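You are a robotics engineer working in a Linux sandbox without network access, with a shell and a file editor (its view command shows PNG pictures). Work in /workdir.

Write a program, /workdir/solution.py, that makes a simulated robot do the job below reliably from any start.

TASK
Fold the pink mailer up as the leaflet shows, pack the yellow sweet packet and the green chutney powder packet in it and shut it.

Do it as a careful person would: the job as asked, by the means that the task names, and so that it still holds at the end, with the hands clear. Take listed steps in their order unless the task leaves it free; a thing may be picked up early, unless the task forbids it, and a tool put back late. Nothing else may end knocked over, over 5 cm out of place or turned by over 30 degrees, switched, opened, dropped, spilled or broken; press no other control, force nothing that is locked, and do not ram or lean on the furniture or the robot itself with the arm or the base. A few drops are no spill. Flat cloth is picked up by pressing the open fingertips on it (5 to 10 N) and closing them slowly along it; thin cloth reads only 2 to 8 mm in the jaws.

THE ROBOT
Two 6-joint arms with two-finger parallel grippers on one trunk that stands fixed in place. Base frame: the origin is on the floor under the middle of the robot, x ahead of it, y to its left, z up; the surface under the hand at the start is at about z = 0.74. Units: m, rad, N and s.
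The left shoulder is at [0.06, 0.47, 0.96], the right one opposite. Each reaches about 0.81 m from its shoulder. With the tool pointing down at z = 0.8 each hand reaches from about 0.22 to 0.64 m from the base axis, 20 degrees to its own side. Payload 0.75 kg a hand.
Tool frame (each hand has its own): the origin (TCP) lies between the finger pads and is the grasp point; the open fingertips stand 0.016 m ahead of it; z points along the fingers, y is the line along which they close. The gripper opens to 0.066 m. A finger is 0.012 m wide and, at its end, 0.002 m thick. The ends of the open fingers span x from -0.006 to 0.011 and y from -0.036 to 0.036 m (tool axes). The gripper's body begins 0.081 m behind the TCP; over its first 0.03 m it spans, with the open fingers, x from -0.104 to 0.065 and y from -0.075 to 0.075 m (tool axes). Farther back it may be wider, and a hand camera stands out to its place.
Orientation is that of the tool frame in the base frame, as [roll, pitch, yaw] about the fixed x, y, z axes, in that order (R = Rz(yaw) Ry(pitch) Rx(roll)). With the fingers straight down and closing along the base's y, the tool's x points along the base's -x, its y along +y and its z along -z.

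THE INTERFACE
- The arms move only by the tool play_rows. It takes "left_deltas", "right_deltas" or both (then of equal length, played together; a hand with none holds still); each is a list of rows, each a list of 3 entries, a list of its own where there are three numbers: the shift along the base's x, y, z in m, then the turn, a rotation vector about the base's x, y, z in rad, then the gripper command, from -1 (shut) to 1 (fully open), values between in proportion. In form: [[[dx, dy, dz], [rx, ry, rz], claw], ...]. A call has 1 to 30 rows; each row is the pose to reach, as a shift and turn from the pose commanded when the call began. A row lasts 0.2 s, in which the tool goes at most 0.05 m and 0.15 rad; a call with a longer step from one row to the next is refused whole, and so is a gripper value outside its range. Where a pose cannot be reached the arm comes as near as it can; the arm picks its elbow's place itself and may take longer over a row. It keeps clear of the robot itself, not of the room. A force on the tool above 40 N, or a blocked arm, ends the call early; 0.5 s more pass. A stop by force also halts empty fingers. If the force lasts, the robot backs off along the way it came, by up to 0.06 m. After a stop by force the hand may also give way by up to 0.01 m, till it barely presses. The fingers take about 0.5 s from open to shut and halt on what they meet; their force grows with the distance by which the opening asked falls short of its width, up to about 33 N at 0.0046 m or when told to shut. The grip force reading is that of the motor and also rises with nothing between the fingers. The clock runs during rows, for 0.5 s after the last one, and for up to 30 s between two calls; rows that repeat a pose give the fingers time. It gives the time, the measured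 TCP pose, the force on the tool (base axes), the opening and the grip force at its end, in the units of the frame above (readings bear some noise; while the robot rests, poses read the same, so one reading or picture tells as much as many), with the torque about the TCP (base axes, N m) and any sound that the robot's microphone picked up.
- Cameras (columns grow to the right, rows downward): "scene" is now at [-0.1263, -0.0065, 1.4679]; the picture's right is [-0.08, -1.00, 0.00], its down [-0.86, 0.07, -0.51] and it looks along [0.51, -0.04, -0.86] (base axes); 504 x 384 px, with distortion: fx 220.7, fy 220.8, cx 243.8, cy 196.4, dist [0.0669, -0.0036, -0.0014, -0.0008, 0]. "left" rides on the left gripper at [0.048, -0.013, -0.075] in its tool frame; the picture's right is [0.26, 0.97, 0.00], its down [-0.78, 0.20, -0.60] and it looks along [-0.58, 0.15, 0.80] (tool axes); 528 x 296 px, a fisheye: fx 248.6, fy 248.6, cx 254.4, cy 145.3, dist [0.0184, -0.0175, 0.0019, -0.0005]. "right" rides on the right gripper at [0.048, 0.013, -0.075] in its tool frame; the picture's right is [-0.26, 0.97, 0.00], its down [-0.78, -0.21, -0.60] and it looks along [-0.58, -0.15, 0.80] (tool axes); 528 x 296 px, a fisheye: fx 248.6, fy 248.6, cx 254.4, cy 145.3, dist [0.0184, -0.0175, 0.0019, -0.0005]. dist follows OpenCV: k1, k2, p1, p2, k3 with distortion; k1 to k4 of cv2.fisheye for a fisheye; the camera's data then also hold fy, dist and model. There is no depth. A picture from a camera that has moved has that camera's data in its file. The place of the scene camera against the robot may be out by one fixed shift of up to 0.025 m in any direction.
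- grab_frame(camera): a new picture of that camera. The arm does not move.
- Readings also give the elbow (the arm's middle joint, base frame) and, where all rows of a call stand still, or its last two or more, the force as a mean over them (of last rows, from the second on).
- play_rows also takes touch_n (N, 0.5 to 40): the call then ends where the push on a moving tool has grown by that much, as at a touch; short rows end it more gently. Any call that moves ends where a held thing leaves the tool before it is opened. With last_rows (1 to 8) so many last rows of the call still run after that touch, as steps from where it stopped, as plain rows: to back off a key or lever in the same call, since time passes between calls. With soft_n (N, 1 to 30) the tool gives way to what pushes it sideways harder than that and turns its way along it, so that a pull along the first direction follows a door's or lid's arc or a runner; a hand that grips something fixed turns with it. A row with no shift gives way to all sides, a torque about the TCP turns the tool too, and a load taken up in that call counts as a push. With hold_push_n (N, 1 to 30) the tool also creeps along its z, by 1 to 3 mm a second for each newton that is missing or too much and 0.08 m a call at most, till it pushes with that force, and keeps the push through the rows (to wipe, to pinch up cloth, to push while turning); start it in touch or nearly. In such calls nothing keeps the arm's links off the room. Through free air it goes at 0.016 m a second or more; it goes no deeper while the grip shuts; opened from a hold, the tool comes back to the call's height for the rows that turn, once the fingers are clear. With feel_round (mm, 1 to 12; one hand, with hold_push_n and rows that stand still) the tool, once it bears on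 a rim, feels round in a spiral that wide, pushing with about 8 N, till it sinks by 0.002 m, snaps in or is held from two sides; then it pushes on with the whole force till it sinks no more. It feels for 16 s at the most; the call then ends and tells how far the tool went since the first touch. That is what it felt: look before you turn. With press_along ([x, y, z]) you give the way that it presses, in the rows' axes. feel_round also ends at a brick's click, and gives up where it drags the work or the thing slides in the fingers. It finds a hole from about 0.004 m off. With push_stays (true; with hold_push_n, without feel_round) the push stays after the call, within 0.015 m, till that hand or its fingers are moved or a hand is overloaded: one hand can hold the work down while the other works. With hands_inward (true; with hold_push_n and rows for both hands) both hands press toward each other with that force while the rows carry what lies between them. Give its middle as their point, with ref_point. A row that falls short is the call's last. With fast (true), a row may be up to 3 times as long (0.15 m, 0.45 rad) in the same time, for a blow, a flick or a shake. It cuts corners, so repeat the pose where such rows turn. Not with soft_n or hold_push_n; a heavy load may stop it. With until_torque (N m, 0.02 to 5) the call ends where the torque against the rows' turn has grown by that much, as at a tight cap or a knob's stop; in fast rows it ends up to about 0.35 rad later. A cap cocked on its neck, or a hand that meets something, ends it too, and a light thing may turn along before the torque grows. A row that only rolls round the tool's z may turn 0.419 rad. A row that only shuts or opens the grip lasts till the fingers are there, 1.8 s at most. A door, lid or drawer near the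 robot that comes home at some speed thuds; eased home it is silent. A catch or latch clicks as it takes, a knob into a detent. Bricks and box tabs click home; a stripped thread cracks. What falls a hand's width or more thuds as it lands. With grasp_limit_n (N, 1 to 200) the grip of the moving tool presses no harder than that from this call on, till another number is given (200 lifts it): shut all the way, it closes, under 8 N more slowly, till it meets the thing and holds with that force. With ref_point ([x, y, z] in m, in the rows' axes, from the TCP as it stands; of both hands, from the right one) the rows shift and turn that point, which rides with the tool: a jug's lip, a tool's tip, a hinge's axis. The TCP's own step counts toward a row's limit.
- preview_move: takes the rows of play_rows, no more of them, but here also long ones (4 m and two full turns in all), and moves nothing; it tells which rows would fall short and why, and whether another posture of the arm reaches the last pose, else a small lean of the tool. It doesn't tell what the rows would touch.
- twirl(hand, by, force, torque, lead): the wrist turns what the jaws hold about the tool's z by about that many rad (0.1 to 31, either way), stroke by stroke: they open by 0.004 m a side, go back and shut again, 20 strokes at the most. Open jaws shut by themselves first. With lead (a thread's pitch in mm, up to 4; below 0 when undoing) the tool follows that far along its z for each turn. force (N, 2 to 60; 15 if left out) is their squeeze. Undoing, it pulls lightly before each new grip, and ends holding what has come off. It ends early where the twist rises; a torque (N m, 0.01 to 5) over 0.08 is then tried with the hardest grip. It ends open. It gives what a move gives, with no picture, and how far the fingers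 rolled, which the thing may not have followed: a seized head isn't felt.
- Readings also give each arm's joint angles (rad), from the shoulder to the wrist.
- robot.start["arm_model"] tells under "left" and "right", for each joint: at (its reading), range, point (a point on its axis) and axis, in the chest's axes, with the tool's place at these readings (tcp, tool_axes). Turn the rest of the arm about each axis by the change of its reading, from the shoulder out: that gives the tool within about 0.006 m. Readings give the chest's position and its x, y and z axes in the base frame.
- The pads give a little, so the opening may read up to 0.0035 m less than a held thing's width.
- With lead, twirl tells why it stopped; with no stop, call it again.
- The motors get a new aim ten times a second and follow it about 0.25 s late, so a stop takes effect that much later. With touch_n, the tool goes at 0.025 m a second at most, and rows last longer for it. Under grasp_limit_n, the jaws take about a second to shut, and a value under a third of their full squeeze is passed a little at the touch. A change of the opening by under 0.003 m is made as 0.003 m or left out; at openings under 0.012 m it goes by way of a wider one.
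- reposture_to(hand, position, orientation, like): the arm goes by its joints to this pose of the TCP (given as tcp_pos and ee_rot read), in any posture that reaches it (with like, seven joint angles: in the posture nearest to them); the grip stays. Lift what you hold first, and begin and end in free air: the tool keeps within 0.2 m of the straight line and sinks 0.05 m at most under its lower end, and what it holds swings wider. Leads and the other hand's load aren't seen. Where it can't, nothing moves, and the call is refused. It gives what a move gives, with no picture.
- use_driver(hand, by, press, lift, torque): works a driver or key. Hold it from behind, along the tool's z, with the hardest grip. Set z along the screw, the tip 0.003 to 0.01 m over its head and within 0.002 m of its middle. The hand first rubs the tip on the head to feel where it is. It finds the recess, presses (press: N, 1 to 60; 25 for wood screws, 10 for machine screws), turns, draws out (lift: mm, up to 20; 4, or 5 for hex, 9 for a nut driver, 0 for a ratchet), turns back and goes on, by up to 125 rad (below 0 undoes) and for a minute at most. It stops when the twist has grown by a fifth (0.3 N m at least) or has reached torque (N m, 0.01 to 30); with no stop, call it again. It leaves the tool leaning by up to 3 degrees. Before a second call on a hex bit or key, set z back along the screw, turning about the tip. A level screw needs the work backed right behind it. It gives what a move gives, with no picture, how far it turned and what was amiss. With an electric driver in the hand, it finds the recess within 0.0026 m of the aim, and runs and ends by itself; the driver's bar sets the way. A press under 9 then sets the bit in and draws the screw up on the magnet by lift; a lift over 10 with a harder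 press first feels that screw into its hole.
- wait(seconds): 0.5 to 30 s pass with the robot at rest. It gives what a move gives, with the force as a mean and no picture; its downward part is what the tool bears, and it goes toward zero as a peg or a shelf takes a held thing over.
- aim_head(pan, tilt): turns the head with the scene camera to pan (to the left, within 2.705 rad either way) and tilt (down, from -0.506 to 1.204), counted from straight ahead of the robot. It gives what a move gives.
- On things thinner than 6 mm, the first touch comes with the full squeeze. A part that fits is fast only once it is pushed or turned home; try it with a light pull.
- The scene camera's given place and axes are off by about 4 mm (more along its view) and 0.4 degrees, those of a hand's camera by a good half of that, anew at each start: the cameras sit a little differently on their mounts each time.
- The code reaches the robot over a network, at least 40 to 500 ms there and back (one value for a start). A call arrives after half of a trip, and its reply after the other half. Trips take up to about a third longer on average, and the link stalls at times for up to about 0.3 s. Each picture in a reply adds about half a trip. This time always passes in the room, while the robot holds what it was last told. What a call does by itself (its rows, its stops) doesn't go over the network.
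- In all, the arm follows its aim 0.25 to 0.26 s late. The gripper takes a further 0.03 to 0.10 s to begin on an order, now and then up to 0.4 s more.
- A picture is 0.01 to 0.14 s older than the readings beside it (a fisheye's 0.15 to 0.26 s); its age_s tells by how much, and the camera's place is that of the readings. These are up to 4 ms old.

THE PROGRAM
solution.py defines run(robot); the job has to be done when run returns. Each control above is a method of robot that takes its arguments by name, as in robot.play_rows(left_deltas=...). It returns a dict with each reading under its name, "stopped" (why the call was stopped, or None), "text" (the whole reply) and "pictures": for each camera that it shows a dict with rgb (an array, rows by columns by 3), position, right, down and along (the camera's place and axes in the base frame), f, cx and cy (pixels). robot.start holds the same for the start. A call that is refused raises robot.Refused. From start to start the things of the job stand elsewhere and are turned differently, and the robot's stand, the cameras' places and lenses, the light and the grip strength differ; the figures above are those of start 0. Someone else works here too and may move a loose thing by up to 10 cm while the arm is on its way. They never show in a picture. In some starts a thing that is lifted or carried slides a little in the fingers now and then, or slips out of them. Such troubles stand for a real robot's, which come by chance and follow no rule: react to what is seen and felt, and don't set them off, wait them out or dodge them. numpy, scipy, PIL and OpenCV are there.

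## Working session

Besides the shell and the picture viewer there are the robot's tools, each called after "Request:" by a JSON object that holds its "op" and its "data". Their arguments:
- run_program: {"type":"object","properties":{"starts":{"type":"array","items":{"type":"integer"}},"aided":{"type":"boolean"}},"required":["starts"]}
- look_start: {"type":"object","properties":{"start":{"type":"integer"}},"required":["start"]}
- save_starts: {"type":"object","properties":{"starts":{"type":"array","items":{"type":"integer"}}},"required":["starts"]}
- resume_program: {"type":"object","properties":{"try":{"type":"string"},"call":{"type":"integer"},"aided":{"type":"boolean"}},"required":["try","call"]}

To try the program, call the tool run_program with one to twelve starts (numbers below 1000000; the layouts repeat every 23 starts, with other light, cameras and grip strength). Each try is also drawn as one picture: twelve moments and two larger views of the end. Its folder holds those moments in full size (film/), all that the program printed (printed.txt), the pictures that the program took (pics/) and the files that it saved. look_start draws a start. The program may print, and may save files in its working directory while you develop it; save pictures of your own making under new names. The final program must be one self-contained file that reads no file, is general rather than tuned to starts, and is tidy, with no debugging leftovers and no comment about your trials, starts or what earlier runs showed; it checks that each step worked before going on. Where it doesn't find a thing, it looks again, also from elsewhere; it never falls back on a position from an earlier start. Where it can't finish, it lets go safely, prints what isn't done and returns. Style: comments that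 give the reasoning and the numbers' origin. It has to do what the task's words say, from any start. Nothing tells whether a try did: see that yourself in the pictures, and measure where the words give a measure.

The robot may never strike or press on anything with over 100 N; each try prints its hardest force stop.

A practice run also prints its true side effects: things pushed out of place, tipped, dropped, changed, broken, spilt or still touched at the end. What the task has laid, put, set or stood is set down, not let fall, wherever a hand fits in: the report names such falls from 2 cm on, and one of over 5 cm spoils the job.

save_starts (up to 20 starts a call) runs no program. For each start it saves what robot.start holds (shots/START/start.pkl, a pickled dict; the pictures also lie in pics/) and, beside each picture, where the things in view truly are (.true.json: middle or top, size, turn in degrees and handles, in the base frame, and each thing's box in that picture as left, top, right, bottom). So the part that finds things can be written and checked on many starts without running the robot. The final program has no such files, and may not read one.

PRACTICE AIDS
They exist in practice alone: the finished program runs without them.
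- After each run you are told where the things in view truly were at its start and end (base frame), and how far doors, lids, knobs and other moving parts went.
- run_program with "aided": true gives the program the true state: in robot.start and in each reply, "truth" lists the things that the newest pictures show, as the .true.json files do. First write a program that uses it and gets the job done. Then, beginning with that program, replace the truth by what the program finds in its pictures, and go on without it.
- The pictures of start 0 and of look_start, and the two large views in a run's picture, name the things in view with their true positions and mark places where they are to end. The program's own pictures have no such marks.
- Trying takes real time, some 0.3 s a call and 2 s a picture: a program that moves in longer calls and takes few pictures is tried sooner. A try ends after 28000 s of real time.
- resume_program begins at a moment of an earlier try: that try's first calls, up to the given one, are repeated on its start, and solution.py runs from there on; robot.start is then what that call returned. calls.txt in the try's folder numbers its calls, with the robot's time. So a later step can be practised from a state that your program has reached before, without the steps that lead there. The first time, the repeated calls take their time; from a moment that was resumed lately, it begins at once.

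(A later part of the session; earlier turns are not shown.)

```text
truly, at the start (base frame, m): pink mailer middle [0.293, -0.042, 0.741], turned -71.0 degrees; yellow sweet packet middle [0.453, 0.183, 0.751], turned -15.0 degrees; pink mailer inside top [0.296, -0.041, 0.743], turned -71.0 degrees; green chutney powder packet middle [0.235, -0.332, 0.749], turned 50.0 degrees; pink mailer left back ear middle [0.339, 0.092, 0.741], turned to 0.0 degrees (shut 90.0, open 0.0); pink mailer back wall middle [0.376, -0.014, 0.741], turned to -0.0 degrees (shut 90.0, open 0.0); pink mailer left outer wall middle [0.253, 0.074, 0.741], turned to -0.0 degrees (shut 90.0, open 0.0); pink mailer left lid wing middle [0.425, 0.111, 0.741], turned to 0.0 degrees (shut 90.0, open 0.0); pink mailer left wall top middle [0.242, 0.107, 0.741], turned to 0.0 degrees (shut 90.0, open 0.0); pink mailer right inner wall middle [0.354, -0.224, 0.741], turned to 0.0 degrees (shut 90.0, open 0.0); pink mailer lid middle [0.458, 0.014, 0.741], turned to -0.0 degrees (shut 90.0, open 0.0); pink mailer right wall top middle [0.343, -0.191, 0.741], turned to 0.0 degrees (shut 90.0, open 0.0); pink mailer left inner wall middle [0.231, 0.139, 0.741], turned to 0.0 degrees (shut 90.0, open 0.0); pink mailer right outer wall middle [0.332, -0.158, 0.741], turned to -0.0 degrees (shut 90.0, open 0.0); pink mailer right back ear middle [0.411, -0.121, 0.741], turned to 0.0 degrees (shut 90.0, open 0.0); pink mailer right front ear middle [0.246, -0.176, 0.741], turned to -0.0 degrees (shut 90.0, open 0.0)
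truly, at the end (base frame, m): pink mailer right wall top middle [0.389, -0.093, 0.805], turned to 88.2 degrees (shut 90.0, open 0.0); pink mailer left wall top middle [0.39, 0.082, 0.805], turned to 89.4 degrees (shut 90.0, open 0.0); pink mailer right outer wall middle [0.388, -0.096, 0.773], turned to 89.6 degrees (shut 90.0, open 0.0); pink mailer left outer wall middle [0.39, 0.086, 0.773], turned to 89.6 degrees (shut 90.0, open 0.0); pink mailer right inner wall middle [0.389, -0.089, 0.774], turned to 91.1 degrees (shut 90.0, open 0.0); pink mailer left inner wall middle [0.39, 0.079, 0.774], turned to 90.0 degrees (shut 90.0, open 0.0); pink mailer lid middle [0.39, -0.005, 0.802], turned to 91.2 degrees (shut 90.0, open 0.0); pink mailer front wall middle [0.333, -0.005, 0.773], turned to 89.2 degrees (shut 90.0, open 0.0); leaflet middle [0.708, -0.037, 0.873], turned -89.0 degrees
truly, parts that move: pink mailer left back ear turns from 90 (shut) to 0 (open) degrees: 0 at the start, -51.4 to 153.7 on the way, 89.5 at the end; pink mailer back wall turns from 90 (shut) to 0 (open) degrees: -0 at the start, -0 to 154.5 on the way, 91.2 at the end; pink mailer left outer wall turns from 90 (shut) to 0 (open) degrees: -0 at the start, -0 to 90.4 on the way, 89.6 at the end; pink mailer left lid wing turns from 90 (shut) to 0 (open) degrees: 0 at the start, 0 to 93.7 on the way, 89 at the end; pink mailer left wall top turns from 90 (shut) to 0 (open) degrees: 0 at the start, 0 to 98.4 on the way, 89.4 at the end; pink mailer right inner wall turns from 90 (shut) to 0 (open) degrees: 0 at the start, 0 to 107.7 on the way, 91.1 at the end; pink mailer lid turns from 90 (shut) to 0 (open) degrees: -0 at the start, -1.2 to 91.2 on the way, 91.2 at the end; pink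 mailer right wall top turns from 90 (shut) to 0 (open) degrees: 0 at the start, -0.3 to 98.3 on the way, 88.2 at the end
done {'lbe': 90, 'bw': 91, 'low': 90, 'lw': 89, 'lwt': 89, 'riw': 91, 'l': 91, 'rwt': 88, 'liw': 90, 'row': 90, 'rbe': 90, 'rfe': 90, 'fw': 89, 'rw': 89, 'f': 88, 'lfe': 90}

start 104: the program ran to its end; ended at 1237 s after 502 calls; force stops 0; side effects: none; picture: runs/081_start104/film.png
truly, at the start (base frame, m): pink mailer middle [0.305, 0.051, 0.741], turned -93.0 degrees; yellow sweet packet middle [0.401, 0.285, 0.751], turned -81.0 degrees; pink mailer inside top [0.309, 0.051, 0.743], turned -93.0 degrees; green chutney powder packet middle [0.438, -0.18, 0.749], turned 158.0 degrees; pink mailer left back ear middle [0.397, 0.159, 0.741], turned to 0.0 degrees (shut 90.0, open 0.0); pink mailer left inner wall middle [0.314, 0.242, 0.741], turned to 0.0 degrees (shut 90.0, open 0.0); pink mailer left lid wing middle [0.484, 0.145, 0.741], turned to 0.0 degrees (shut 90.0, open 0.0); pink mailer left wall top middle [0.312, 0.208, 0.741], turned to 0.0 degrees (shut 90.0, open 0.0); pink mailer right wall top middle [0.297, -0.106, 0.741], turned to 0.0 degrees (shut 90.0, open 0.0); pink mailer right inner wall middle [0.296, -0.14, 0.741], turned to 0.0 degrees (shut 90.0, open 0.0); pink mailer right outer wall middle [0.299, -0.071, 0.741], turned to -0.0 degrees (shut 90.0, open 0.0); pink mailer left outer wall middle [0.311, 0.173, 0.741], turned to -0.0 degrees (shut 90.0, open 0.0); pink mailer right back ear middle [0.386, -0.065, 0.741], turned to 0.0 degrees (shut 90.0, open 0.0); pink mailer right front ear middle [0.213, -0.057, 0.741], turned to -0.0 degrees (shut 90.0, open 0.0); pink mailer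 right lid wing middle [0.475, -0.06, 0.741], turned to 0.0 degrees (shut 90.0, open 0.0); pink mailer back wall middle [0.393, 0.047, 0.741], turned to -0.0 degrees (shut 90.0, open 0.0)
truly, at the end (base frame, m): pink mailer middle [0.333, -0.015, 0.741], turned -78.0 degrees; yellow sweet packet middle [0.333, 0.017, 0.754], turned -169.0 degrees; pink mailer inside top [0.337, -0.014, 0.743], turned -78.0 degrees; green chutney powder packet middle [0.345, -0.033, 0.752], turned -168.0 degrees; pink mailer right lid wing middle [0.388, -0.102, 0.858], turned to 43.6 degrees (shut 90.0, open 0.0); pink mailer left lid wing middle [0.346, 0.084, 0.858], turned to 51.5 degrees (shut 90.0, open 0.0); pink mailer right wall top middle [0.36, -0.14, 0.795], turned to 48.1 degrees (shut 90.0, open 0.0); pink mailer right inner wall middle [0.354, -0.11, 0.804], turned to 69.1 degrees (shut 90.0, open 0.0); pink mailer left wall top middle [0.315, 0.071, 0.805], turned to 89.7 degrees (shut 90.0, open 0.0); pink mailer right outer wall middle [0.357, -0.122, 0.767], turned to 52.9 degrees (shut 90.0, open 0.0); pink mailer left outer wall middle [0.314, 0.074, 0.773], turned to 89.6 degrees (shut 90.0, open 0.0); pink mailer left inner wall middle [0.316, 0.067, 0.774], turned to 89.7 degrees (shut 90.0, open 0.0); pink mailer right front ear middle [0.321, -0.106, 0.772], turned to 93.2 degrees (shut 90.0, open 0.0); pink mailer tuck flap middle [0.355, -0.01, 0.926], turned to 58.6 degrees (shut 90.0, open 0.0); pink mailer lid middle [0.384, -0.004, 0.859], turned to 4.1 degrees (shut 90.0, open 0.0); pink mailer back wall middle [0.388, -0.003, 0.773], turned to 90.6 degrees (shut 90.0, open 0.0)
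truly, parts that move: pink mailer left back ear turns from 90 (shut) to 0 (open) degrees: 0 at the start, -52.1 to 152.9 on the way, 89.5 at the end; pink mailer left inner wall turns from 90 (shut) to 0 (open) degrees: 0 at the start, 0 to 108.6 on the way, 89.7 at the end; pink mailer left lid wing turns from 90 (shut) to 0 (open) degrees: 0 at the start, 0 to 92.8 on the way, 51.5 at the end; pink mailer left wall top turns from 90 (shut) to 0 (open) degrees: 0 at the start, 0 to 98.3 on the way, 89.7 at the end; pink mailer right wall top turns from 90 (shut) to 0 (open) degrees: 0 at the start, 0 to 99.2 on the way, 48.1 at the end; pink mailer right inner wall turns from 90 (shut) to 0 (open) degrees: 0 at the start, 0 to 106 on the way, 69.1 at the end; pink mailer right outer wall turns from 90 (shut) to 0 (open) degrees: -0 at the start, -0.1 to 91.1 on the way, 52.9 at the end; pink mailer left outer wall turns from 90 (shut) to 0 (open) degrees: -0 at the start, -0.1 to 90.6 on the way, 89.6 at the end
Trying to make room: the yellow packet has gone.
Trying to shut the lid: the mailer's shape is unclear.
Trying to shut the lid: the mailer's shape is unclear.
Trying to shut the lid: the mailer's shape is unclear.
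Trying to shut the lid: the mailer's shape is unclear.
Trying to shut the lid: the mailer's shape is unclear.
FAILED 16 shut the lid gave up

start 105: the program ran to its end; ended at 1027 s after 450 calls; force stops 0; side effects: none; picture: runs/081_start105/film.png
truly, at the start (base frame, m): pink mailer middle [0.289, -0.04, 0.741], turned -81.0 degrees; yellow sweet packet middle [0.274, 0.264, 0.751], turned -56.0 degrees; pink mailer inside top [0.293, -0.04, 0.743], turned -81.0 degrees; green chutney powder packet middle [0.509, -0.317, 0.749], turned -147.0 degrees; pink mailer right wall top middle [0.314, -0.196, 0.741], turned to 0.0 degrees (shut 90.0, open 0.0); pink mailer right inner wall middle [0.319, -0.23, 0.741], turned to 0.0 degrees (shut 90.0, open 0.0); pink mailer right back ear middle [0.392, -0.138, 0.741], turned to 0.0 degrees (shut 90.0, open 0.0); pink mailer left back ear middle [0.357, 0.084, 0.741], turned to 0.0 degrees (shut 90.0, open 0.0); pink mailer right outer wall middle [0.308, -0.161, 0.741], turned to -0.0 degrees (shut 90.0, open 0.0); pink mailer left outer wall middle [0.27, 0.081, 0.741], turned to -0.0 degrees (shut 90.0, open 0.0); pink mailer left wall top middle [0.265, 0.115, 0.741], turned to 0.0 degrees (shut 90.0, open 0.0); pink mailer left inner wall middle [0.259, 0.149, 0.741], turned to 0.0 degrees (shut 90.0, open 0.0); pink mailer left lid wing middle [0.446, 0.088, 0.741], turned to 0.0 degrees (shut 90.0, open 0.0); pink mailer right lid wing middle [0.478, -0.115, 0.741], turned to 0.0 degrees (shut 90.0, open 0.0); pink mailer right front ear middle [0.221, -0.165, 0.741], turned to -0.0 degrees (shut 90.0, open 0.0); pink mailer back wall middle [0.376, -0.027, 0.741], turned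 to -0.0 degrees (shut 90.0, open 0.0)
truly, at the end (base frame, m): pink mailer right wall top middle [0.393, -0.086, 0.805], turned to 89.5 degrees (shut 90.0, open 0.0); pink mailer left wall top middle [0.391, 0.089, 0.805], turned to 88.6 degrees (shut 90.0, open 0.0); pink mailer right outer wall middle [0.393, -0.089, 0.773], turned to 89.6 degrees (shut 90.0, open 0.0); pink mailer left outer wall middle [0.391, 0.093, 0.773], turned to 89.6 degrees (shut 90.0, open 0.0); pink mailer right inner wall middle [0.393, -0.082, 0.774], turned to 89.8 degrees (shut 90.0, open 0.0); pink mailer left inner wall middle [0.391, 0.086, 0.774], turned to 90.7 degrees (shut 90.0, open 0.0); pink mailer lid middle [0.392, 0.002, 0.802], turned to 91.2 degrees (shut 90.0, open 0.0); pink mailer front wall middle [0.335, 0.001, 0.773], turned to 89.2 degrees (shut 90.0, open 0.0); leaflet middle [0.704, 0.005, 0.873], turned -88.0 degrees
truly, parts that move: pink mailer right wall top turns from 90 (shut) to 0 (open) degrees: 0 at the start, 0 to 99.3 on the way, 89.5 at the end; pink mailer right inner wall turns from 90 (shut) to 0 (open) degrees: 0 at the start, 0 to 109.3 on the way, 89.8 at the end; pink mailer right back ear turns from 90 (shut) to 0 (open) degrees: 0 at the start, -53.4 to 150 on the way, 89.5 at the end; pink mailer left back ear turns from 90 (shut) to 0 (open) degrees: 0 at the start, -51.4 to 153 on the way, 89.5 at the end; pink mailer right outer wall turns from 90 (shut) to 0 (open) degrees: -0 at the start, -0.1 to 90.6 on the way, 89.6 at the end; pink mailer left outer wall turns from 90 (shut) to 0 (open) degrees: -0 at the start, -0.1 to 90.6 on the way, 89.6 at the end; pink mailer left wall top turns from 90 (shut) to 0 (open) degrees: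 0 at the start, 0 to 99.1 on the way, 88.6 at the end; pink mailer left inner wall turns from 90 (shut) to 0 (open) degrees: 0 at the start, 0 to 108.2 on the way, 90.7 at the end
Trying to pack the left packet: the yellow packet has moved.
done {'rwt': 90, 'riw': 90, 'rbe': 90, 'lbe': 90, 'row': 90, 'low': 90, 'lwt': 89, 'liw': 91, 'lw': 89, 'rw': 89, 'rfe': 90, 'bw': 91, 'fw': 89, 'lfe': 90, 'l': 91, 'f': 88}

start 106: the program ran to its end; ended at 1004 s after 464 calls; force stops 0; side effects: none; picture: runs/081_start106/film.png
truly, at the start (base frame, m): pink mailer middle [0.258, -0.065, 0.741], turned -91.0 degrees; yellow sweet packet middle [0.482, 0.192, 0.751], turned -113.0 degrees; pink mailer inside top [0.262, -0.065, 0.743], turned -91.0 degrees; green chutney powder packet middle [0.477, -0.303, 0.749], turned -134.0 degrees; pink mailer left back ear middle [0.346, 0.046, 0.741], turned to 0.0 degrees (shut 90.0, open 0.0); pink mailer left wall top middle [0.26, 0.092, 0.741], turned to 0.0 degrees (shut 90.0, open 0.0); pink mailer left inner wall middle [0.261, 0.126, 0.741], turned to 0.0 degrees (shut 90.0, open 0.0); pink mailer left outer wall middle [0.26, 0.057, 0.741], turned to -0.0 degrees (shut 90.0, open 0.0); pink mailer left lid wing middle [0.434, 0.035, 0.741], turned to 0.0 degrees (shut 90.0, open 0.0); pink mailer right back ear middle [0.344, -0.179, 0.741], turned to 0.0 degrees (shut 90.0, open 0.0); pink mailer right inner wall middle [0.256, -0.257, 0.741], turned to 0.0 degrees (shut 90.0, open 0.0); pink mailer right wall top middle [0.256, -0.223, 0.741], turned to 0.0 degrees (shut 90.0, open 0.0); pink mailer right outer wall middle [0.257, -0.188, 0.741], turned to -0.0 degrees (shut 90.0, open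 0.0); pink mailer back wall middle [0.346, -0.066, 0.741], turned to -0.0 degrees (shut 90.0, open 0.0); pink mailer left front ear middle [0.173, 0.048, 0.741], turned to -0.0 degrees (shut 90.0, open 0.0); pink mailer right lid wing middle [0.432, -0.17, 0.741], turned to 0.0 degrees (shut 90.0, open 0.0)
truly, at the end (base frame, m): pink mailer right wall top middle [0.39, -0.089, 0.805], turned to 87.6 degrees (shut 90.0, open 0.0); pink mailer left wall top middle [0.389, 0.086, 0.805], turned to 90.3 degrees (shut 90.0, open 0.0); pink mailer right outer wall middle [0.39, -0.092, 0.773], turned to 89.6 degrees (shut 90.0, open 0.0); pink mailer left outer wall middle [0.389, 0.09, 0.773], turned to 89.6 degrees (shut 90.0, open 0.0); pink mailer right inner wall middle [0.39, -0.085, 0.774], turned to 91.7 degrees (shut 90.0, open 0.0); pink mailer left inner wall middle [0.389, 0.082, 0.773], turned to 89.0 degrees (shut 90.0, open 0.0); pink mailer lid middle [0.39, -0.001, 0.802], turned to 91.2 degrees (shut 90.0, open 0.0); pink mailer front wall middle [0.333, -0.002, 0.773], turned to 89.2 degrees (shut 90.0, open 0.0); leaflet middle [0.699, 0.022, 0.873], turned -90.0 degrees
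truly, parts that move: pink mailer left back ear turns from 90 (shut) to 0 (open) degrees: 0 at the start, -52.3 to 152.9 on the way, 89.5 at the end; pink mailer left wall top turns from 90 (shut) to 0 (open) degrees: 0 at the start, -0.3 to 98.4 on the way, 90.3 at the end; pink mailer left inner wall turns from 90 (shut) to 0 (open) degrees: 0 at the start, 0 to 107 on the way, 89 at the end; pink mailer left outer wall turns from 90 (shut) to 0 (open) degrees: -0 at the start, -0.1 to 90.5 on the way, 89.6 at the end; pink mailer left lid wing turns from 90 (shut) to 0 (open) degrees: 0 at the start, 0 to 92.2 on the way, 89 at the end; pink mailer right back ear turns from 90 (shut) to 0 (open) degrees: 0 at the start, -54.5 to 151.8 on the way, 89.5 at the end; pink mailer right inner wall turns from 90 (shut) to 0 (open) degrees: 0 at the start, 0 to 108.3 on the way, 91.7 at the end; pink mailer right wall top turns from 90 (shut) to 0 (open) degrees: 0 at the start, 0 to 99.4 on the way, 87.6 at the end
Trying to pack the right packet: the green packet has moved.
done {'lbe': 90, 'lwt': 90, 'liw': 89, 'low': 90, 'lw': 89, 'rbe': 90, 'riw': 92, 'rwt': 88, 'row': 90, 'bw': 91, 'lfe': 90, 'rw': 89, 'rfe': 90, 'l': 91, 'fw': 89, 'f': 88}

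start 107: the program ran to its end; ended at 919 s after 443 calls; force stops 0; side effects: none; picture: runs/081_start107/film.png
truly, at the start (base frame, m): pink mailer middle [0.317, 0.043, 0.741], turned -91.0 degrees; yellow sweet packet middle [0.507, 0.253, 0.751], turned -151.0 degrees; pink mailer inside top [0.321, 0.043, 0.743], turned -91.0 degrees; green chutney powder packet middle [0.449, -0.208, 0.749], turned 170.0 degrees; pink mailer right inner wall middle [0.314, -0.149, 0.741], turned to 0.0 degrees (shut 90.0, open 0.0); pink mailer right wall top middle [0.314, -0.115, 0.741], turned to 0.0 degrees (shut 90.0, open 0.0); pink mailer right back ear middle [0.402, -0.071, 0.741], turned to 0.0 degrees (shut 90.0, open 0.0); pink mailer right outer wall middle [0.315, -0.08, 0.741], turned to -0.0 degrees (shut 90.0, open 0.0); pink mailer right lid wing middle [0.49, -0.063, 0.741], turned to 0.0 degrees (shut 90.0, open 0.0); pink mailer right front ear middle [0.229, -0.068, 0.741], turned to -0.0 degrees (shut 90.0, open 0.0); pink mailer back wall middle [0.405, 0.041, 0.741], turned to -0.0 degrees (shut 90.0, open 0.0); pink mailer lid middle [0.492, 0.039, 0.741], turned to -0.0 degrees (shut 90.0, open 0.0); pink mailer front wall middle [0.23, 0.044, 0.741], turned to 0.0 degrees (shut 90.0, open 0.0); pink mailer left inner wall middle [0.321, 0.234, 0.741], turned to 0.0 degrees (shut 90.0, open 0.0); pink mailer left wall top middle [0.32, 0.2, 0.741], turned to 0.0 degrees (shut 90.0, open 0.0); pink mailer left outer wall middle [0.32, 0.165, 0.741], turned to -0.0 degrees (shut 90.0, open 0.0)
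truly, at the end (base frame, m): pink mailer right wall top middle [0.387, -0.088, 0.805], turned to 87.3 degrees (shut 90.0, open 0.0); pink mailer left wall top middle [0.389, 0.087, 0.805], turned to 90.3 degrees (shut 90.0, open 0.0); pink mailer right outer wall middle [0.387, -0.092, 0.773], turned to 89.6 degrees (shut 90.0, open 0.0); pink mailer left outer wall middle [0.389, 0.091, 0.773], turned to 89.6 degrees (shut 90.0, open 0.0); pink mailer right inner wall middle [0.387, -0.084, 0.774], turned to 92.0 degrees (shut 90.0, open 0.0); pink mailer left inner wall middle [0.389, 0.083, 0.773], turned to 89.0 degrees (shut 90.0, open 0.0); pink mailer lid middle [0.388, 0.0, 0.802], turned to 91.2 degrees (shut 90.0, open 0.0); pink mailer front wall middle [0.331, 0.0, 0.773], turned to 89.2 degrees (shut 90.0, open 0.0); leaflet middle [0.75, 0.05, 0.873], turned -93.0 degrees
truly, parts that move: pink mailer right inner wall turns from 90 (shut) to 0 (open) degrees: 0 at the start, 0 to 108.4 on the way, 92 at the end; pink mailer right wall top turns from 90 (shut) to 0 (open) degrees: 0 at the start, 0 to 99.5 on the way, 87.3 at the end; pink mailer right back ear turns from 90 (shut) to 0 (open) degrees: 0 at the start, -53.7 to 150 on the way, 89.5 at the end; pink mailer right outer wall turns from 90 (shut) to 0 (open) degrees: -0 at the start, -0.1 to 90.6 on the way, 89.6 at the end; pink mailer right lid wing turns from 90 (shut) to 0 (open) degrees: 0 at the start, 0 to 92.1 on the way, 89 at the end; pink mailer right front ear turns from 90 (shut) to 0 (open) degrees: -0 at the start, -57.1 to 155 on the way, 89.5 at the end; pink mailer back wall turns from 90 (shut) to 0 (open) degrees: -0 at the start, -0 to 154.7 on the way, 91.2 at the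 end; pink mailer lid turns from 90 (shut) to 0 (open) degrees: -0 at the start, -1.2 to 91.2 on the way, 91.2 at the end
done {'riw': 92, 'rwt': 87, 'rbe': 90, 'row': 90, 'rw': 89, 'rfe': 90, 'bw': 91, 'l': 91, 'fw': 89, 'liw': 89, 'lwt': 90, 'low': 90, 'lfe': 90, 'lbe': 90, 'lw': 89, 'f': 88}

start 108: the program ran to its end; ended at 986 s after 473 calls; force stops 0; side effects: none; picture: runs/081_start108/film.png
truly, at the start (base frame, m): pink mailer middle [0.362, -0.042, 0.741], turned -84.0 degrees; yellow sweet packet middle [0.5, 0.2, 0.751], turned -108.0 degrees; pink mailer inside top [0.366, -0.041, 0.743], turned -84.0 degrees; green chutney powder packet middle [0.564, -0.233, 0.749], turned 87.0 degrees; pink mailer right outer wall middle [0.376, -0.163, 0.741], turned to -0.0 degrees (shut 90.0, open 0.0); pink mailer right wall top middle [0.38, -0.198, 0.741], turned to 0.0 degrees (shut 90.0, open 0.0); pink mailer right inner wall middle [0.384, -0.232, 0.741], turned to 0.0 degrees (shut 90.0, open 0.0); pink mailer right back ear middle [0.461, -0.144, 0.741], turned to 0.0 degrees (shut 90.0, open 0.0); pink mailer right front ear middle [0.289, -0.163, 0.741], turned to -0.0 degrees (shut 90.0, open 0.0); pink mailer left inner wall middle [0.341, 0.149, 0.741], turned to 0.0 degrees (shut 90.0, open 0.0); pink mailer left wall top middle [0.345, 0.115, 0.741], turned to 0.0 degrees (shut 90.0, open 0.0); pink mailer left outer wall middle [0.349, 0.08, 0.741], turned to -0.0 degrees (shut 90.0, open 0.0); pink mailer back wall middle [0.45, -0.032, 0.741], turned to -0.0 degrees (shut 90.0, open 0.0); pink mailer front wall middle [0.275, -0.051, 0.741], turned to 0.0 degrees (shut 90.0, open 0.0); pink mailer left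 front ear middle [0.264, 0.06, 0.741], turned to -0.0 degrees (shut 90.0, open 0.0); pink mailer right lid wing middle [0.548, -0.124, 0.741], turned to 0.0 degrees (shut 90.0, open 0.0)
truly, at the end (base frame, m): pink mailer right wall top middle [0.392, -0.092, 0.805], turned to 83.2 degrees (shut 90.0, open 0.0); pink mailer left wall top middle [0.39, 0.083, 0.804], turned to 90.8 degrees (shut 90.0, open 0.0); pink mailer right outer wall middle [0.392, -0.095, 0.773], turned to 89.6 degrees (shut 90.0, open 0.0); pink mailer left outer wall middle [0.39, 0.087, 0.773], turned to 89.6 degrees (shut 90.0, open 0.0); pink mailer right inner wall middle [0.392, -0.088, 0.774], turned to 96.1 degrees (shut 90.0, open 0.0); pink mailer left inner wall middle [0.39, 0.079, 0.773], turned to 88.5 degrees (shut 90.0, open 0.0); pink mailer lid middle [0.391, -0.004, 0.802], turned to 91.2 degrees (shut 90.0, open 0.0); pink mailer front wall middle [0.334, -0.005, 0.773], turned to 89.2 degrees (shut 90.0, open 0.0); leaflet middle [0.753, 0.01, 0.873], turned -94.0 degrees
truly, parts that move: pink mailer right outer wall turns from 90 (shut) to 0 (open) degrees: -0 at the start, -3.8 to 90.6 on the way, 89.6 at the end; pink mailer right wall top turns from 90 (shut) to 0 (open) degrees: 0 at the start, 0 to 99.4 on the way, 83.2 at the end; pink mailer right inner wall turns from 90 (shut) to 0 (open) degrees: 0 at the start, 0 to 107.7 on the way, 96.1 at the end; pink mailer right back ear turns from 90 (shut) to 0 (open) degrees: 0 at the start, -54.3 to 148.4 on the way, 89.5 at the end; pink mailer right front ear turns from 90 (shut) to 0 (open) degrees: -0 at the start, -52 to 155.5 on the way, 89.5 at the end; pink mailer left inner wall turns from 90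 (shut) to 0 (open) degrees: 0 at the start, 0 to 106.4 on the way, 88.5 at the end; pink mailer left wall top turns from 90 (shut) to 0 (open) degrees: 0 at the start, 0 to 98.4 on the way, 90.8 at the end; pink mailer left outer wall turns from 90 (shut) to 0 (open) degrees: -0 at the start, -0 to 90.4 on the way, 89.6 at the end
Trying to pack the right packet: the green packet has moved.
Trying to pack the right packet: the green packet is not in the jaws.
done {'row': 90, 'rwt': 83, 'riw': 96, 'rbe': 90, 'rfe': 90, 'liw': 88, 'lwt': 91, 'low': 90, 'bw': 91, 'fw': 89, 'lfe': 90, 'rw': 89, 'lbe': 90, 'lw': 89, 'l': 91, 'f': 88}

start 109: the program ran to its end; ended at 980 s after 470 calls; force stops 0; side effects: none; picture: runs/081_start109/film.png
truly, at the start (base frame, m): pink mailer middle [0.355, 0.023, 0.741], turned -101.0 degrees; yellow sweet packet middle [0.552, 0.301, 0.751], turned -77.0 degrees; pink mailer inside top [0.359, 0.023, 0.743], turned -101.0 degrees; green chutney powder packet middle [0.513, -0.212, 0.749], turned -106.0 degrees; pink mailer right front ear middle [0.249, -0.07, 0.741], turned to -0.0 degrees (shut 90.0, open 0.0); pink mailer right outer wall middle [0.332, -0.097, 0.741], turned to -0.0 degrees (shut 90.0, open 0.0); pink mailer right wall top middle [0.325, -0.131, 0.741], turned to 0.0 degrees (shut 90.0, open 0.0); pink mailer right inner wall middle [0.319, -0.165, 0.741], turned to 0.0 degrees (shut 90.0, open 0.0); pink mailer front wall middle [0.269, 0.04, 0.741], turned to 0.0 degrees (shut 90.0, open 0.0); pink mailer right back ear middle [0.419, -0.103, 0.741], turned to 0.0 degrees (shut 90.0, open 0.0); pink mailer back wall middle [0.442, 0.007, 0.741], turned to -0.0 degrees (shut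 90.0, open 0.0); pink mailer left front ear middle [0.292, 0.15, 0.741], turned to -0.0 degrees (shut 90.0, open 0.0); pink mailer right lid wing middle [0.507, -0.111, 0.741], turned to 0.0 degrees (shut 90.0, open 0.0); pink mailer left outer wall middle [0.379, 0.144, 0.741], turned to -0.0 degrees (shut 90.0, open 0.0); pink mailer lid middle [0.527, -0.01, 0.741], turned to -0.0 degrees (shut 90.0, open 0.0); pink mailer left back ear middle [0.462, 0.117, 0.741], turned to 0.0 degrees (shut 90.0, open 0.0)
truly, at the end (base frame, m): pink mailer left wall top middle [0.39, 0.094, 0.805], turned to 90.2 degrees (shut 90.0, open 0.0); pink mailer right wall top middle [0.39, -0.081, 0.805], turned to 88.2 degrees (shut 90.0, open 0.0); pink mailer left outer wall middle [0.39, 0.098, 0.773], turned to 89.6 degrees (shut 90.0, open 0.0); pink mailer right outer wall middle [0.39, -0.084, 0.773], turned to 89.6 degrees (shut 90.0, open 0.0); pink mailer left inner wall middle [0.39, 0.091, 0.774], turned to 89.2 degrees (shut 90.0, open 0.0); pink mailer right inner wall middle [0.39, -0.077, 0.774], turned to 91.1 degrees (shut 90.0, open 0.0); pink mailer lid middle [0.391, 0.007, 0.802], turned to 91.5 degrees (shut 90.0, open 0.0); pink mailer front wall middle [0.333, 0.007, 0.773], turned to 89.4 degrees (shut 90.0, open 0.0); leaflet middle [0.762, 0.095, 0.873], turned -87.0 degrees
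truly, parts that move: pink mailer right front ear turns from 90 (shut) to 0 (open) degrees: -0 at the start, -52.4 to 157.7 on the way, 89.5 at the end; pink mailer right outer wall turns from 90 (shut) to 0 (open) degrees: -0 at the start, -0.1 to 90.6 on the way, 89.6 at the end; pink mailer right wall top turns from 90 (shut) to 0 (open) degrees: 0 at the start, 0 to 99.3 on the way, 88.2 at the end; pink mailer right inner wall turns from 90 (shut) to 0 (open) degrees: 0 at the start, 0 to 108.8 on the way, 91.1 at the end; pink mailer front wall turns from 90 (shut) to 0 (open) degrees: 0 at the start, 0 to 153.3 on the way, 89.4 at the end; pink mailer right back ear turns from 90 (shut) to 0 (open) degrees: 0 at the start, -54.4 to 150.6 on the way, 89.5 at the end; pink mailer back wall turns from 90 (shut) to 0 (open) degrees: -0 at the start, -0 to 154.9 on the way, 90.9 at the end; pink mailer left front ear turns from 90 (shut) to 0 (open) degrees: -0 at the start, -52.4 to 153.7 on the way, 89.5 at the end
Trying to lift the lid: the lid has not stayed up.
done {'rfe': 90, 'row': 90, 'rwt': 88, 'riw': 91, 'fw': 89, 'rbe': 90, 'bw': 91, 'lfe': 90, 'rw': 89, 'low': 90, 'l': 92, 'lbe': 90, 'liw': 89, 'lwt': 90, 'lw': 89, 'f': 88}

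start 110: the program ran to its end; ended at 1061 s after 467 calls; force stops 0; side effects: none; picture: runs/081_start110/film.png
truly, at the start (base frame, m): pink mailer middle [0.284, 0.007, 0.741], turned -108.0 degrees; yellow sweet packet middle [0.485, 0.227, 0.751], turned 29.0 degrees; pink mailer inside top [0.288, 0.006, 0.743], turned -108.0 degrees; green chutney powder packet middle [0.461, -0.256, 0.749], turned -53.0 degrees; pink mailer right lid wing middle [0.418, -0.145, 0.741], turned to 0.0 degrees (shut 90.0, open 0.0); pink mailer right back ear middle [0.331, -0.126, 0.741], turned to 0.0 degrees (shut 90.0, open 0.0); pink mailer right inner wall middle [0.224, -0.175, 0.741], turned to 0.0 degrees (shut 90.0, open 0.0); pink mailer right wall top middle [0.235, -0.142, 0.741], turned to 0.0 degrees (shut 90.0, open 0.0); pink mailer right outer wall middle [0.246, -0.109, 0.741], turned to -0.0 degrees (shut 90.0, open 0.0); pink mailer left wall top middle [0.333, 0.157, 0.741], turned to 0.0 degrees (shut 90.0, open 0.0); pink mailer left outer wall middle [0.322, 0.124, 0.741], turned to -0.0 degrees (shut 90.0, open 0.0); pink mailer left inner wall middle [0.344, 0.189, 0.741], turned to 0.0 degrees (shut 90.0, open 0.0); pink mailer lid middle [0.45, -0.047, 0.741], turned to -0.0 degrees (shut 90.0, open 0.0); pink mailer left front ear middle [0.237, 0.141, 0.741], turned to -0.0 degrees (shut 90.0, open 0.0); pink mailer back wall middle [0.368, -0.02, 0.741], turned to -0.0 degrees (shut 90.0, open 0.0); pink mailer left back ear middle [0.401, 0.087, 0.741], turned to 0.0 degrees (shut 90.0, open 0.0)
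truly, at the end (base frame, m): pink mailer left wall top middle [0.396, 0.088, 0.805], turned to 90.1 degrees (shut 90.0, open 0.0); pink mailer right wall top middle [0.399, -0.087, 0.805], turned to 90.1 degrees (shut 90.0, open 0.0); pink mailer left outer wall middle [0.396, 0.092, 0.773], turned to 89.6 degrees (shut 90.0, open 0.0); pink mailer right outer wall middle [0.399, -0.09, 0.773], turned to 89.6 degrees (shut 90.0, open 0.0); pink mailer left inner wall middle [0.397, 0.085, 0.774], turned to 89.3 degrees (shut 90.0, open 0.0); pink mailer right inner wall middle [0.399, -0.083, 0.774], turned to 89.2 degrees (shut 90.0, open 0.0); pink mailer lid middle [0.398, 0.001, 0.802], turned to 91.2 degrees (shut 90.0, open 0.0); pink mailer front wall middle [0.341, 0.0, 0.773], turned to 89.2 degrees (shut 90.0, open 0.0); leaflet middle [0.701, -0.003, 0.873], turned -91.0 degrees
truly, parts that move: pink mailer right lid wing turns from 90 (shut) to 0 (open) degrees: 0 at the start, -0.7 to 92.8 on the way, 89 at the end; pink mailer right back ear turns from 90 (shut) to 0 (open) degrees: 0 at the start, -54.2 to 150.9 on the way, 89.5 at the end; pink mailer right inner wall turns from 90 (shut) to 0 (open) degrees: 0 at the start, 0 to 107.3 on the way, 89.2 at the end; pink mailer right wall top turns from 90 (shut) to 0 (open) degrees: 0 at the start, 0 to 99.3 on the way, 90.1 at the end; pink mailer right outer wall turns from 90 (shut) to 0 (open) degrees: -0 at the start, -0.1 to 90.5 on the way, 89.6 at the end; pink mailer left wall top turns from 90 (shut) to 0 (open) degrees: 0 at the start, 0 to 98.3 on the way, 90.1 at the end; pink mailer left outer wall turns from 90 (shut) to 0 (open) degrees: -0 at the start, -0.1 to 90.5 on the way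, 89.6 at the end; pink mailer left inner wall turns from 90 (shut) to 0 (open) degrees: 0 at the start, 0 to 105.6 on the way, 89.3 at the end
done {'rw': 89, 'rbe': 90, 'riw': 89, 'rwt': 90, 'row': 90, 'lwt': 90, 'low': 90, 'liw': 89, 'l': 91, 'lfe': 90, 'bw': 91, 'lbe': 90, 'rfe': 90, 'lw': 89, 'f': 88, 'fw': 89}

start 111: the program ran to its end; ended at 934 s after 438 calls; force stops 0; side effects: none; picture: runs/081_start111/film.png
truly, at the start (base frame, m): pink mailer middle [0.31, -0.066, 0.741], turned -71.0 degrees; yellow sweet packet middle [0.584, 0.202, 0.751], turned 71.0 degrees; pink mailer inside top [0.314, -0.065, 0.743], turned -71.0 degrees; green chutney powder packet middle [0.597, -0.267, 0.749], turned -38.0 degrees; pink mailer right inner wall middle [0.372, -0.248, 0.741], turned to 0.0 degrees (shut 90.0, open 0.0); pink mailer right wall top middle [0.361, -0.215, 0.741], turned to 0.0 degrees (shut 90.0, open 0.0); pink mailer right outer wall middle [0.35, -0.182, 0.741], turned to -0.0 degrees (shut 90.0, open 0.0); pink mailer right back ear middle [0.429, -0.145, 0.741], turned to 0.0 degrees (shut 90.0, open 0.0); pink mailer right front ear middle [0.265, -0.201, 0.741], turned to -0.0 degrees (shut 90.0, open 0.0); pink mailer left wall top middle [0.259, 0.083, 0.741], turned to 0.0 degrees (shut 90.0, open 0.0); pink mailer left inner wall middle [0.248, 0.115, 0.741], turned to 0.0 degrees (shut 90.0, open 0.0); pink mailer right lid wing middle [0.509, -0.107, 0.741], turned to 0.0 degrees (shut 90.0, open 0.0); pink mailer left outer wall middle [0.271, 0.05, 0.741], turned to -0.0 degrees (shut 90.0, open 0.0); pink mailer left back ear middle [0.356, 0.068, 0.741], turned to 0.0 degrees (shut 90.0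, open 0.0); pink mailer left front ear middle [0.192, 0.012, 0.741], turned to -0.0 degrees (shut 90.0, open 0.0); pink mailer back wall middle [0.394, -0.038, 0.741], turned to -0.0 degrees (shut 90.0, open 0.0)
truly, at the end (base frame, m): pink mailer right wall top middle [0.392, -0.09, 0.805], turned to 88.5 degrees (shut 90.0, open 0.0); pink mailer left wall top middle [0.391, 0.085, 0.805], turned to 89.1 degrees (shut 90.0, open 0.0); pink mailer right outer wall middle [0.392, -0.094, 0.773], turned to 89.6 degrees (shut 90.0, open 0.0); pink mailer left outer wall middle [0.391, 0.088, 0.773], turned to 89.6 degrees (shut 90.0, open 0.0); pink mailer right inner wall middle [0.392, -0.087, 0.774], turned to 90.8 degrees (shut 90.0, open 0.0); pink mailer left inner wall middle [0.391, 0.081, 0.774], turned to 90.2 degrees (shut 90.0, open 0.0); pink mailer lid middle [0.391, -0.003, 0.802], turned to 91.2 degrees (shut 90.0, open 0.0); pink mailer front wall middle [0.334, -0.003, 0.773], turned to 89.2 degrees (shut 90.0, open 0.0); leaflet middle [0.76, 0.028, 0.873], turned -92.0 degrees
truly, parts that move: pink mailer right inner wall turns from 90 (shut) to 0 (open) degrees: 0 at the start, 0 to 108 on the way, 90.8 at the end; pink mailer right wall top turns from 90 (shut) to 0 (open) degrees: 0 at the start, 0 to 99.4 on the way, 88.5 at the end; pink mailer right outer wall turns from 90 (shut) to 0 (open) degrees: -0 at the start, -0.1 to 90.5 on the way, 89.6 at the end; pink mailer right back ear turns from 90 (shut) to 0 (open) degrees: 0 at the start, -53.5 to 149.1 on the way, 89.5 at the end; pink mailer right front ear turns from 90 (shut) to 0 (open) degrees: -0 at the start, -47.8 to 154.3 on the way, 89.5 at the end; pink mailer left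 wall top turns from 90 (shut) to 0 (open) degrees: 0 at the start, -0.4 to 98.2 on the way, 89.1 at the end; pink mailer left inner wall turns from 90 (shut) to 0 (open) degrees: 0 at the start, -0.1 to 106.2 on the way, 90.2 at the end; pink mailer right lid wing turns from 90 (shut) to 0 (open) degrees: 0 at the start, -0.5 to 92.8 on the way, 89 at the end
done {'riw': 91, 'rwt': 88, 'row': 90, 'rbe': 90, 'rfe': 90, 'lwt': 89, 'liw': 90, 'rw': 89, 'low': 90, 'lbe': 90, 'lfe': 90, 'bw': 91, 'fw': 89, 'lw': 89, 'l': 91, 'f': 88}
```

```bash
cd /workdir; ls runs | tail -15; ls runs/081_start104; wc -l runs/081_start104/log.txt; grep -n '==' runs/081_start104/log.txt | head -50
```

```text
078_start9
079_start5
080_start5
081_start100
081_start101
081_start102
081_start103
081_start104
081_start105
081_start106
081_start107
081_start108
081_start109
081_start110
081_start111
calls.txt
ck.pkl
film
film.png
log.txt
pics
printed.txt
solution.py
views.pkl
403 runs/081_start104/log.txt
2:== 0 find the things @3 t=4
9:== 1 make room @21 t=33
41:== 2 square the blank up @64 t=138
58:== 3 lift the lid @103 t=200
79:== 4 move the blank into reach @126 t=258
88:== 5 fold the front wall @137 t=276
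122:== 6 fold the back wall @175 t=380
143:== 7 fold the left ears @198 t=445
168:== 8 fold the right ears @225 t=530
196:== 9 raise the right side @255 t=620
214:== 10 raise the left side @275 t=679
232:== 11 crease the sides @295 t=738
242:== 12 roll the sides in @307 t=773
297:== 13 pack the left packet @369 t=925
317:== 14 pack the right packet @395 t=973
337:== 15 bend the flap @421 t=1020
346:== 16 shut the lid @432 t=1061
```

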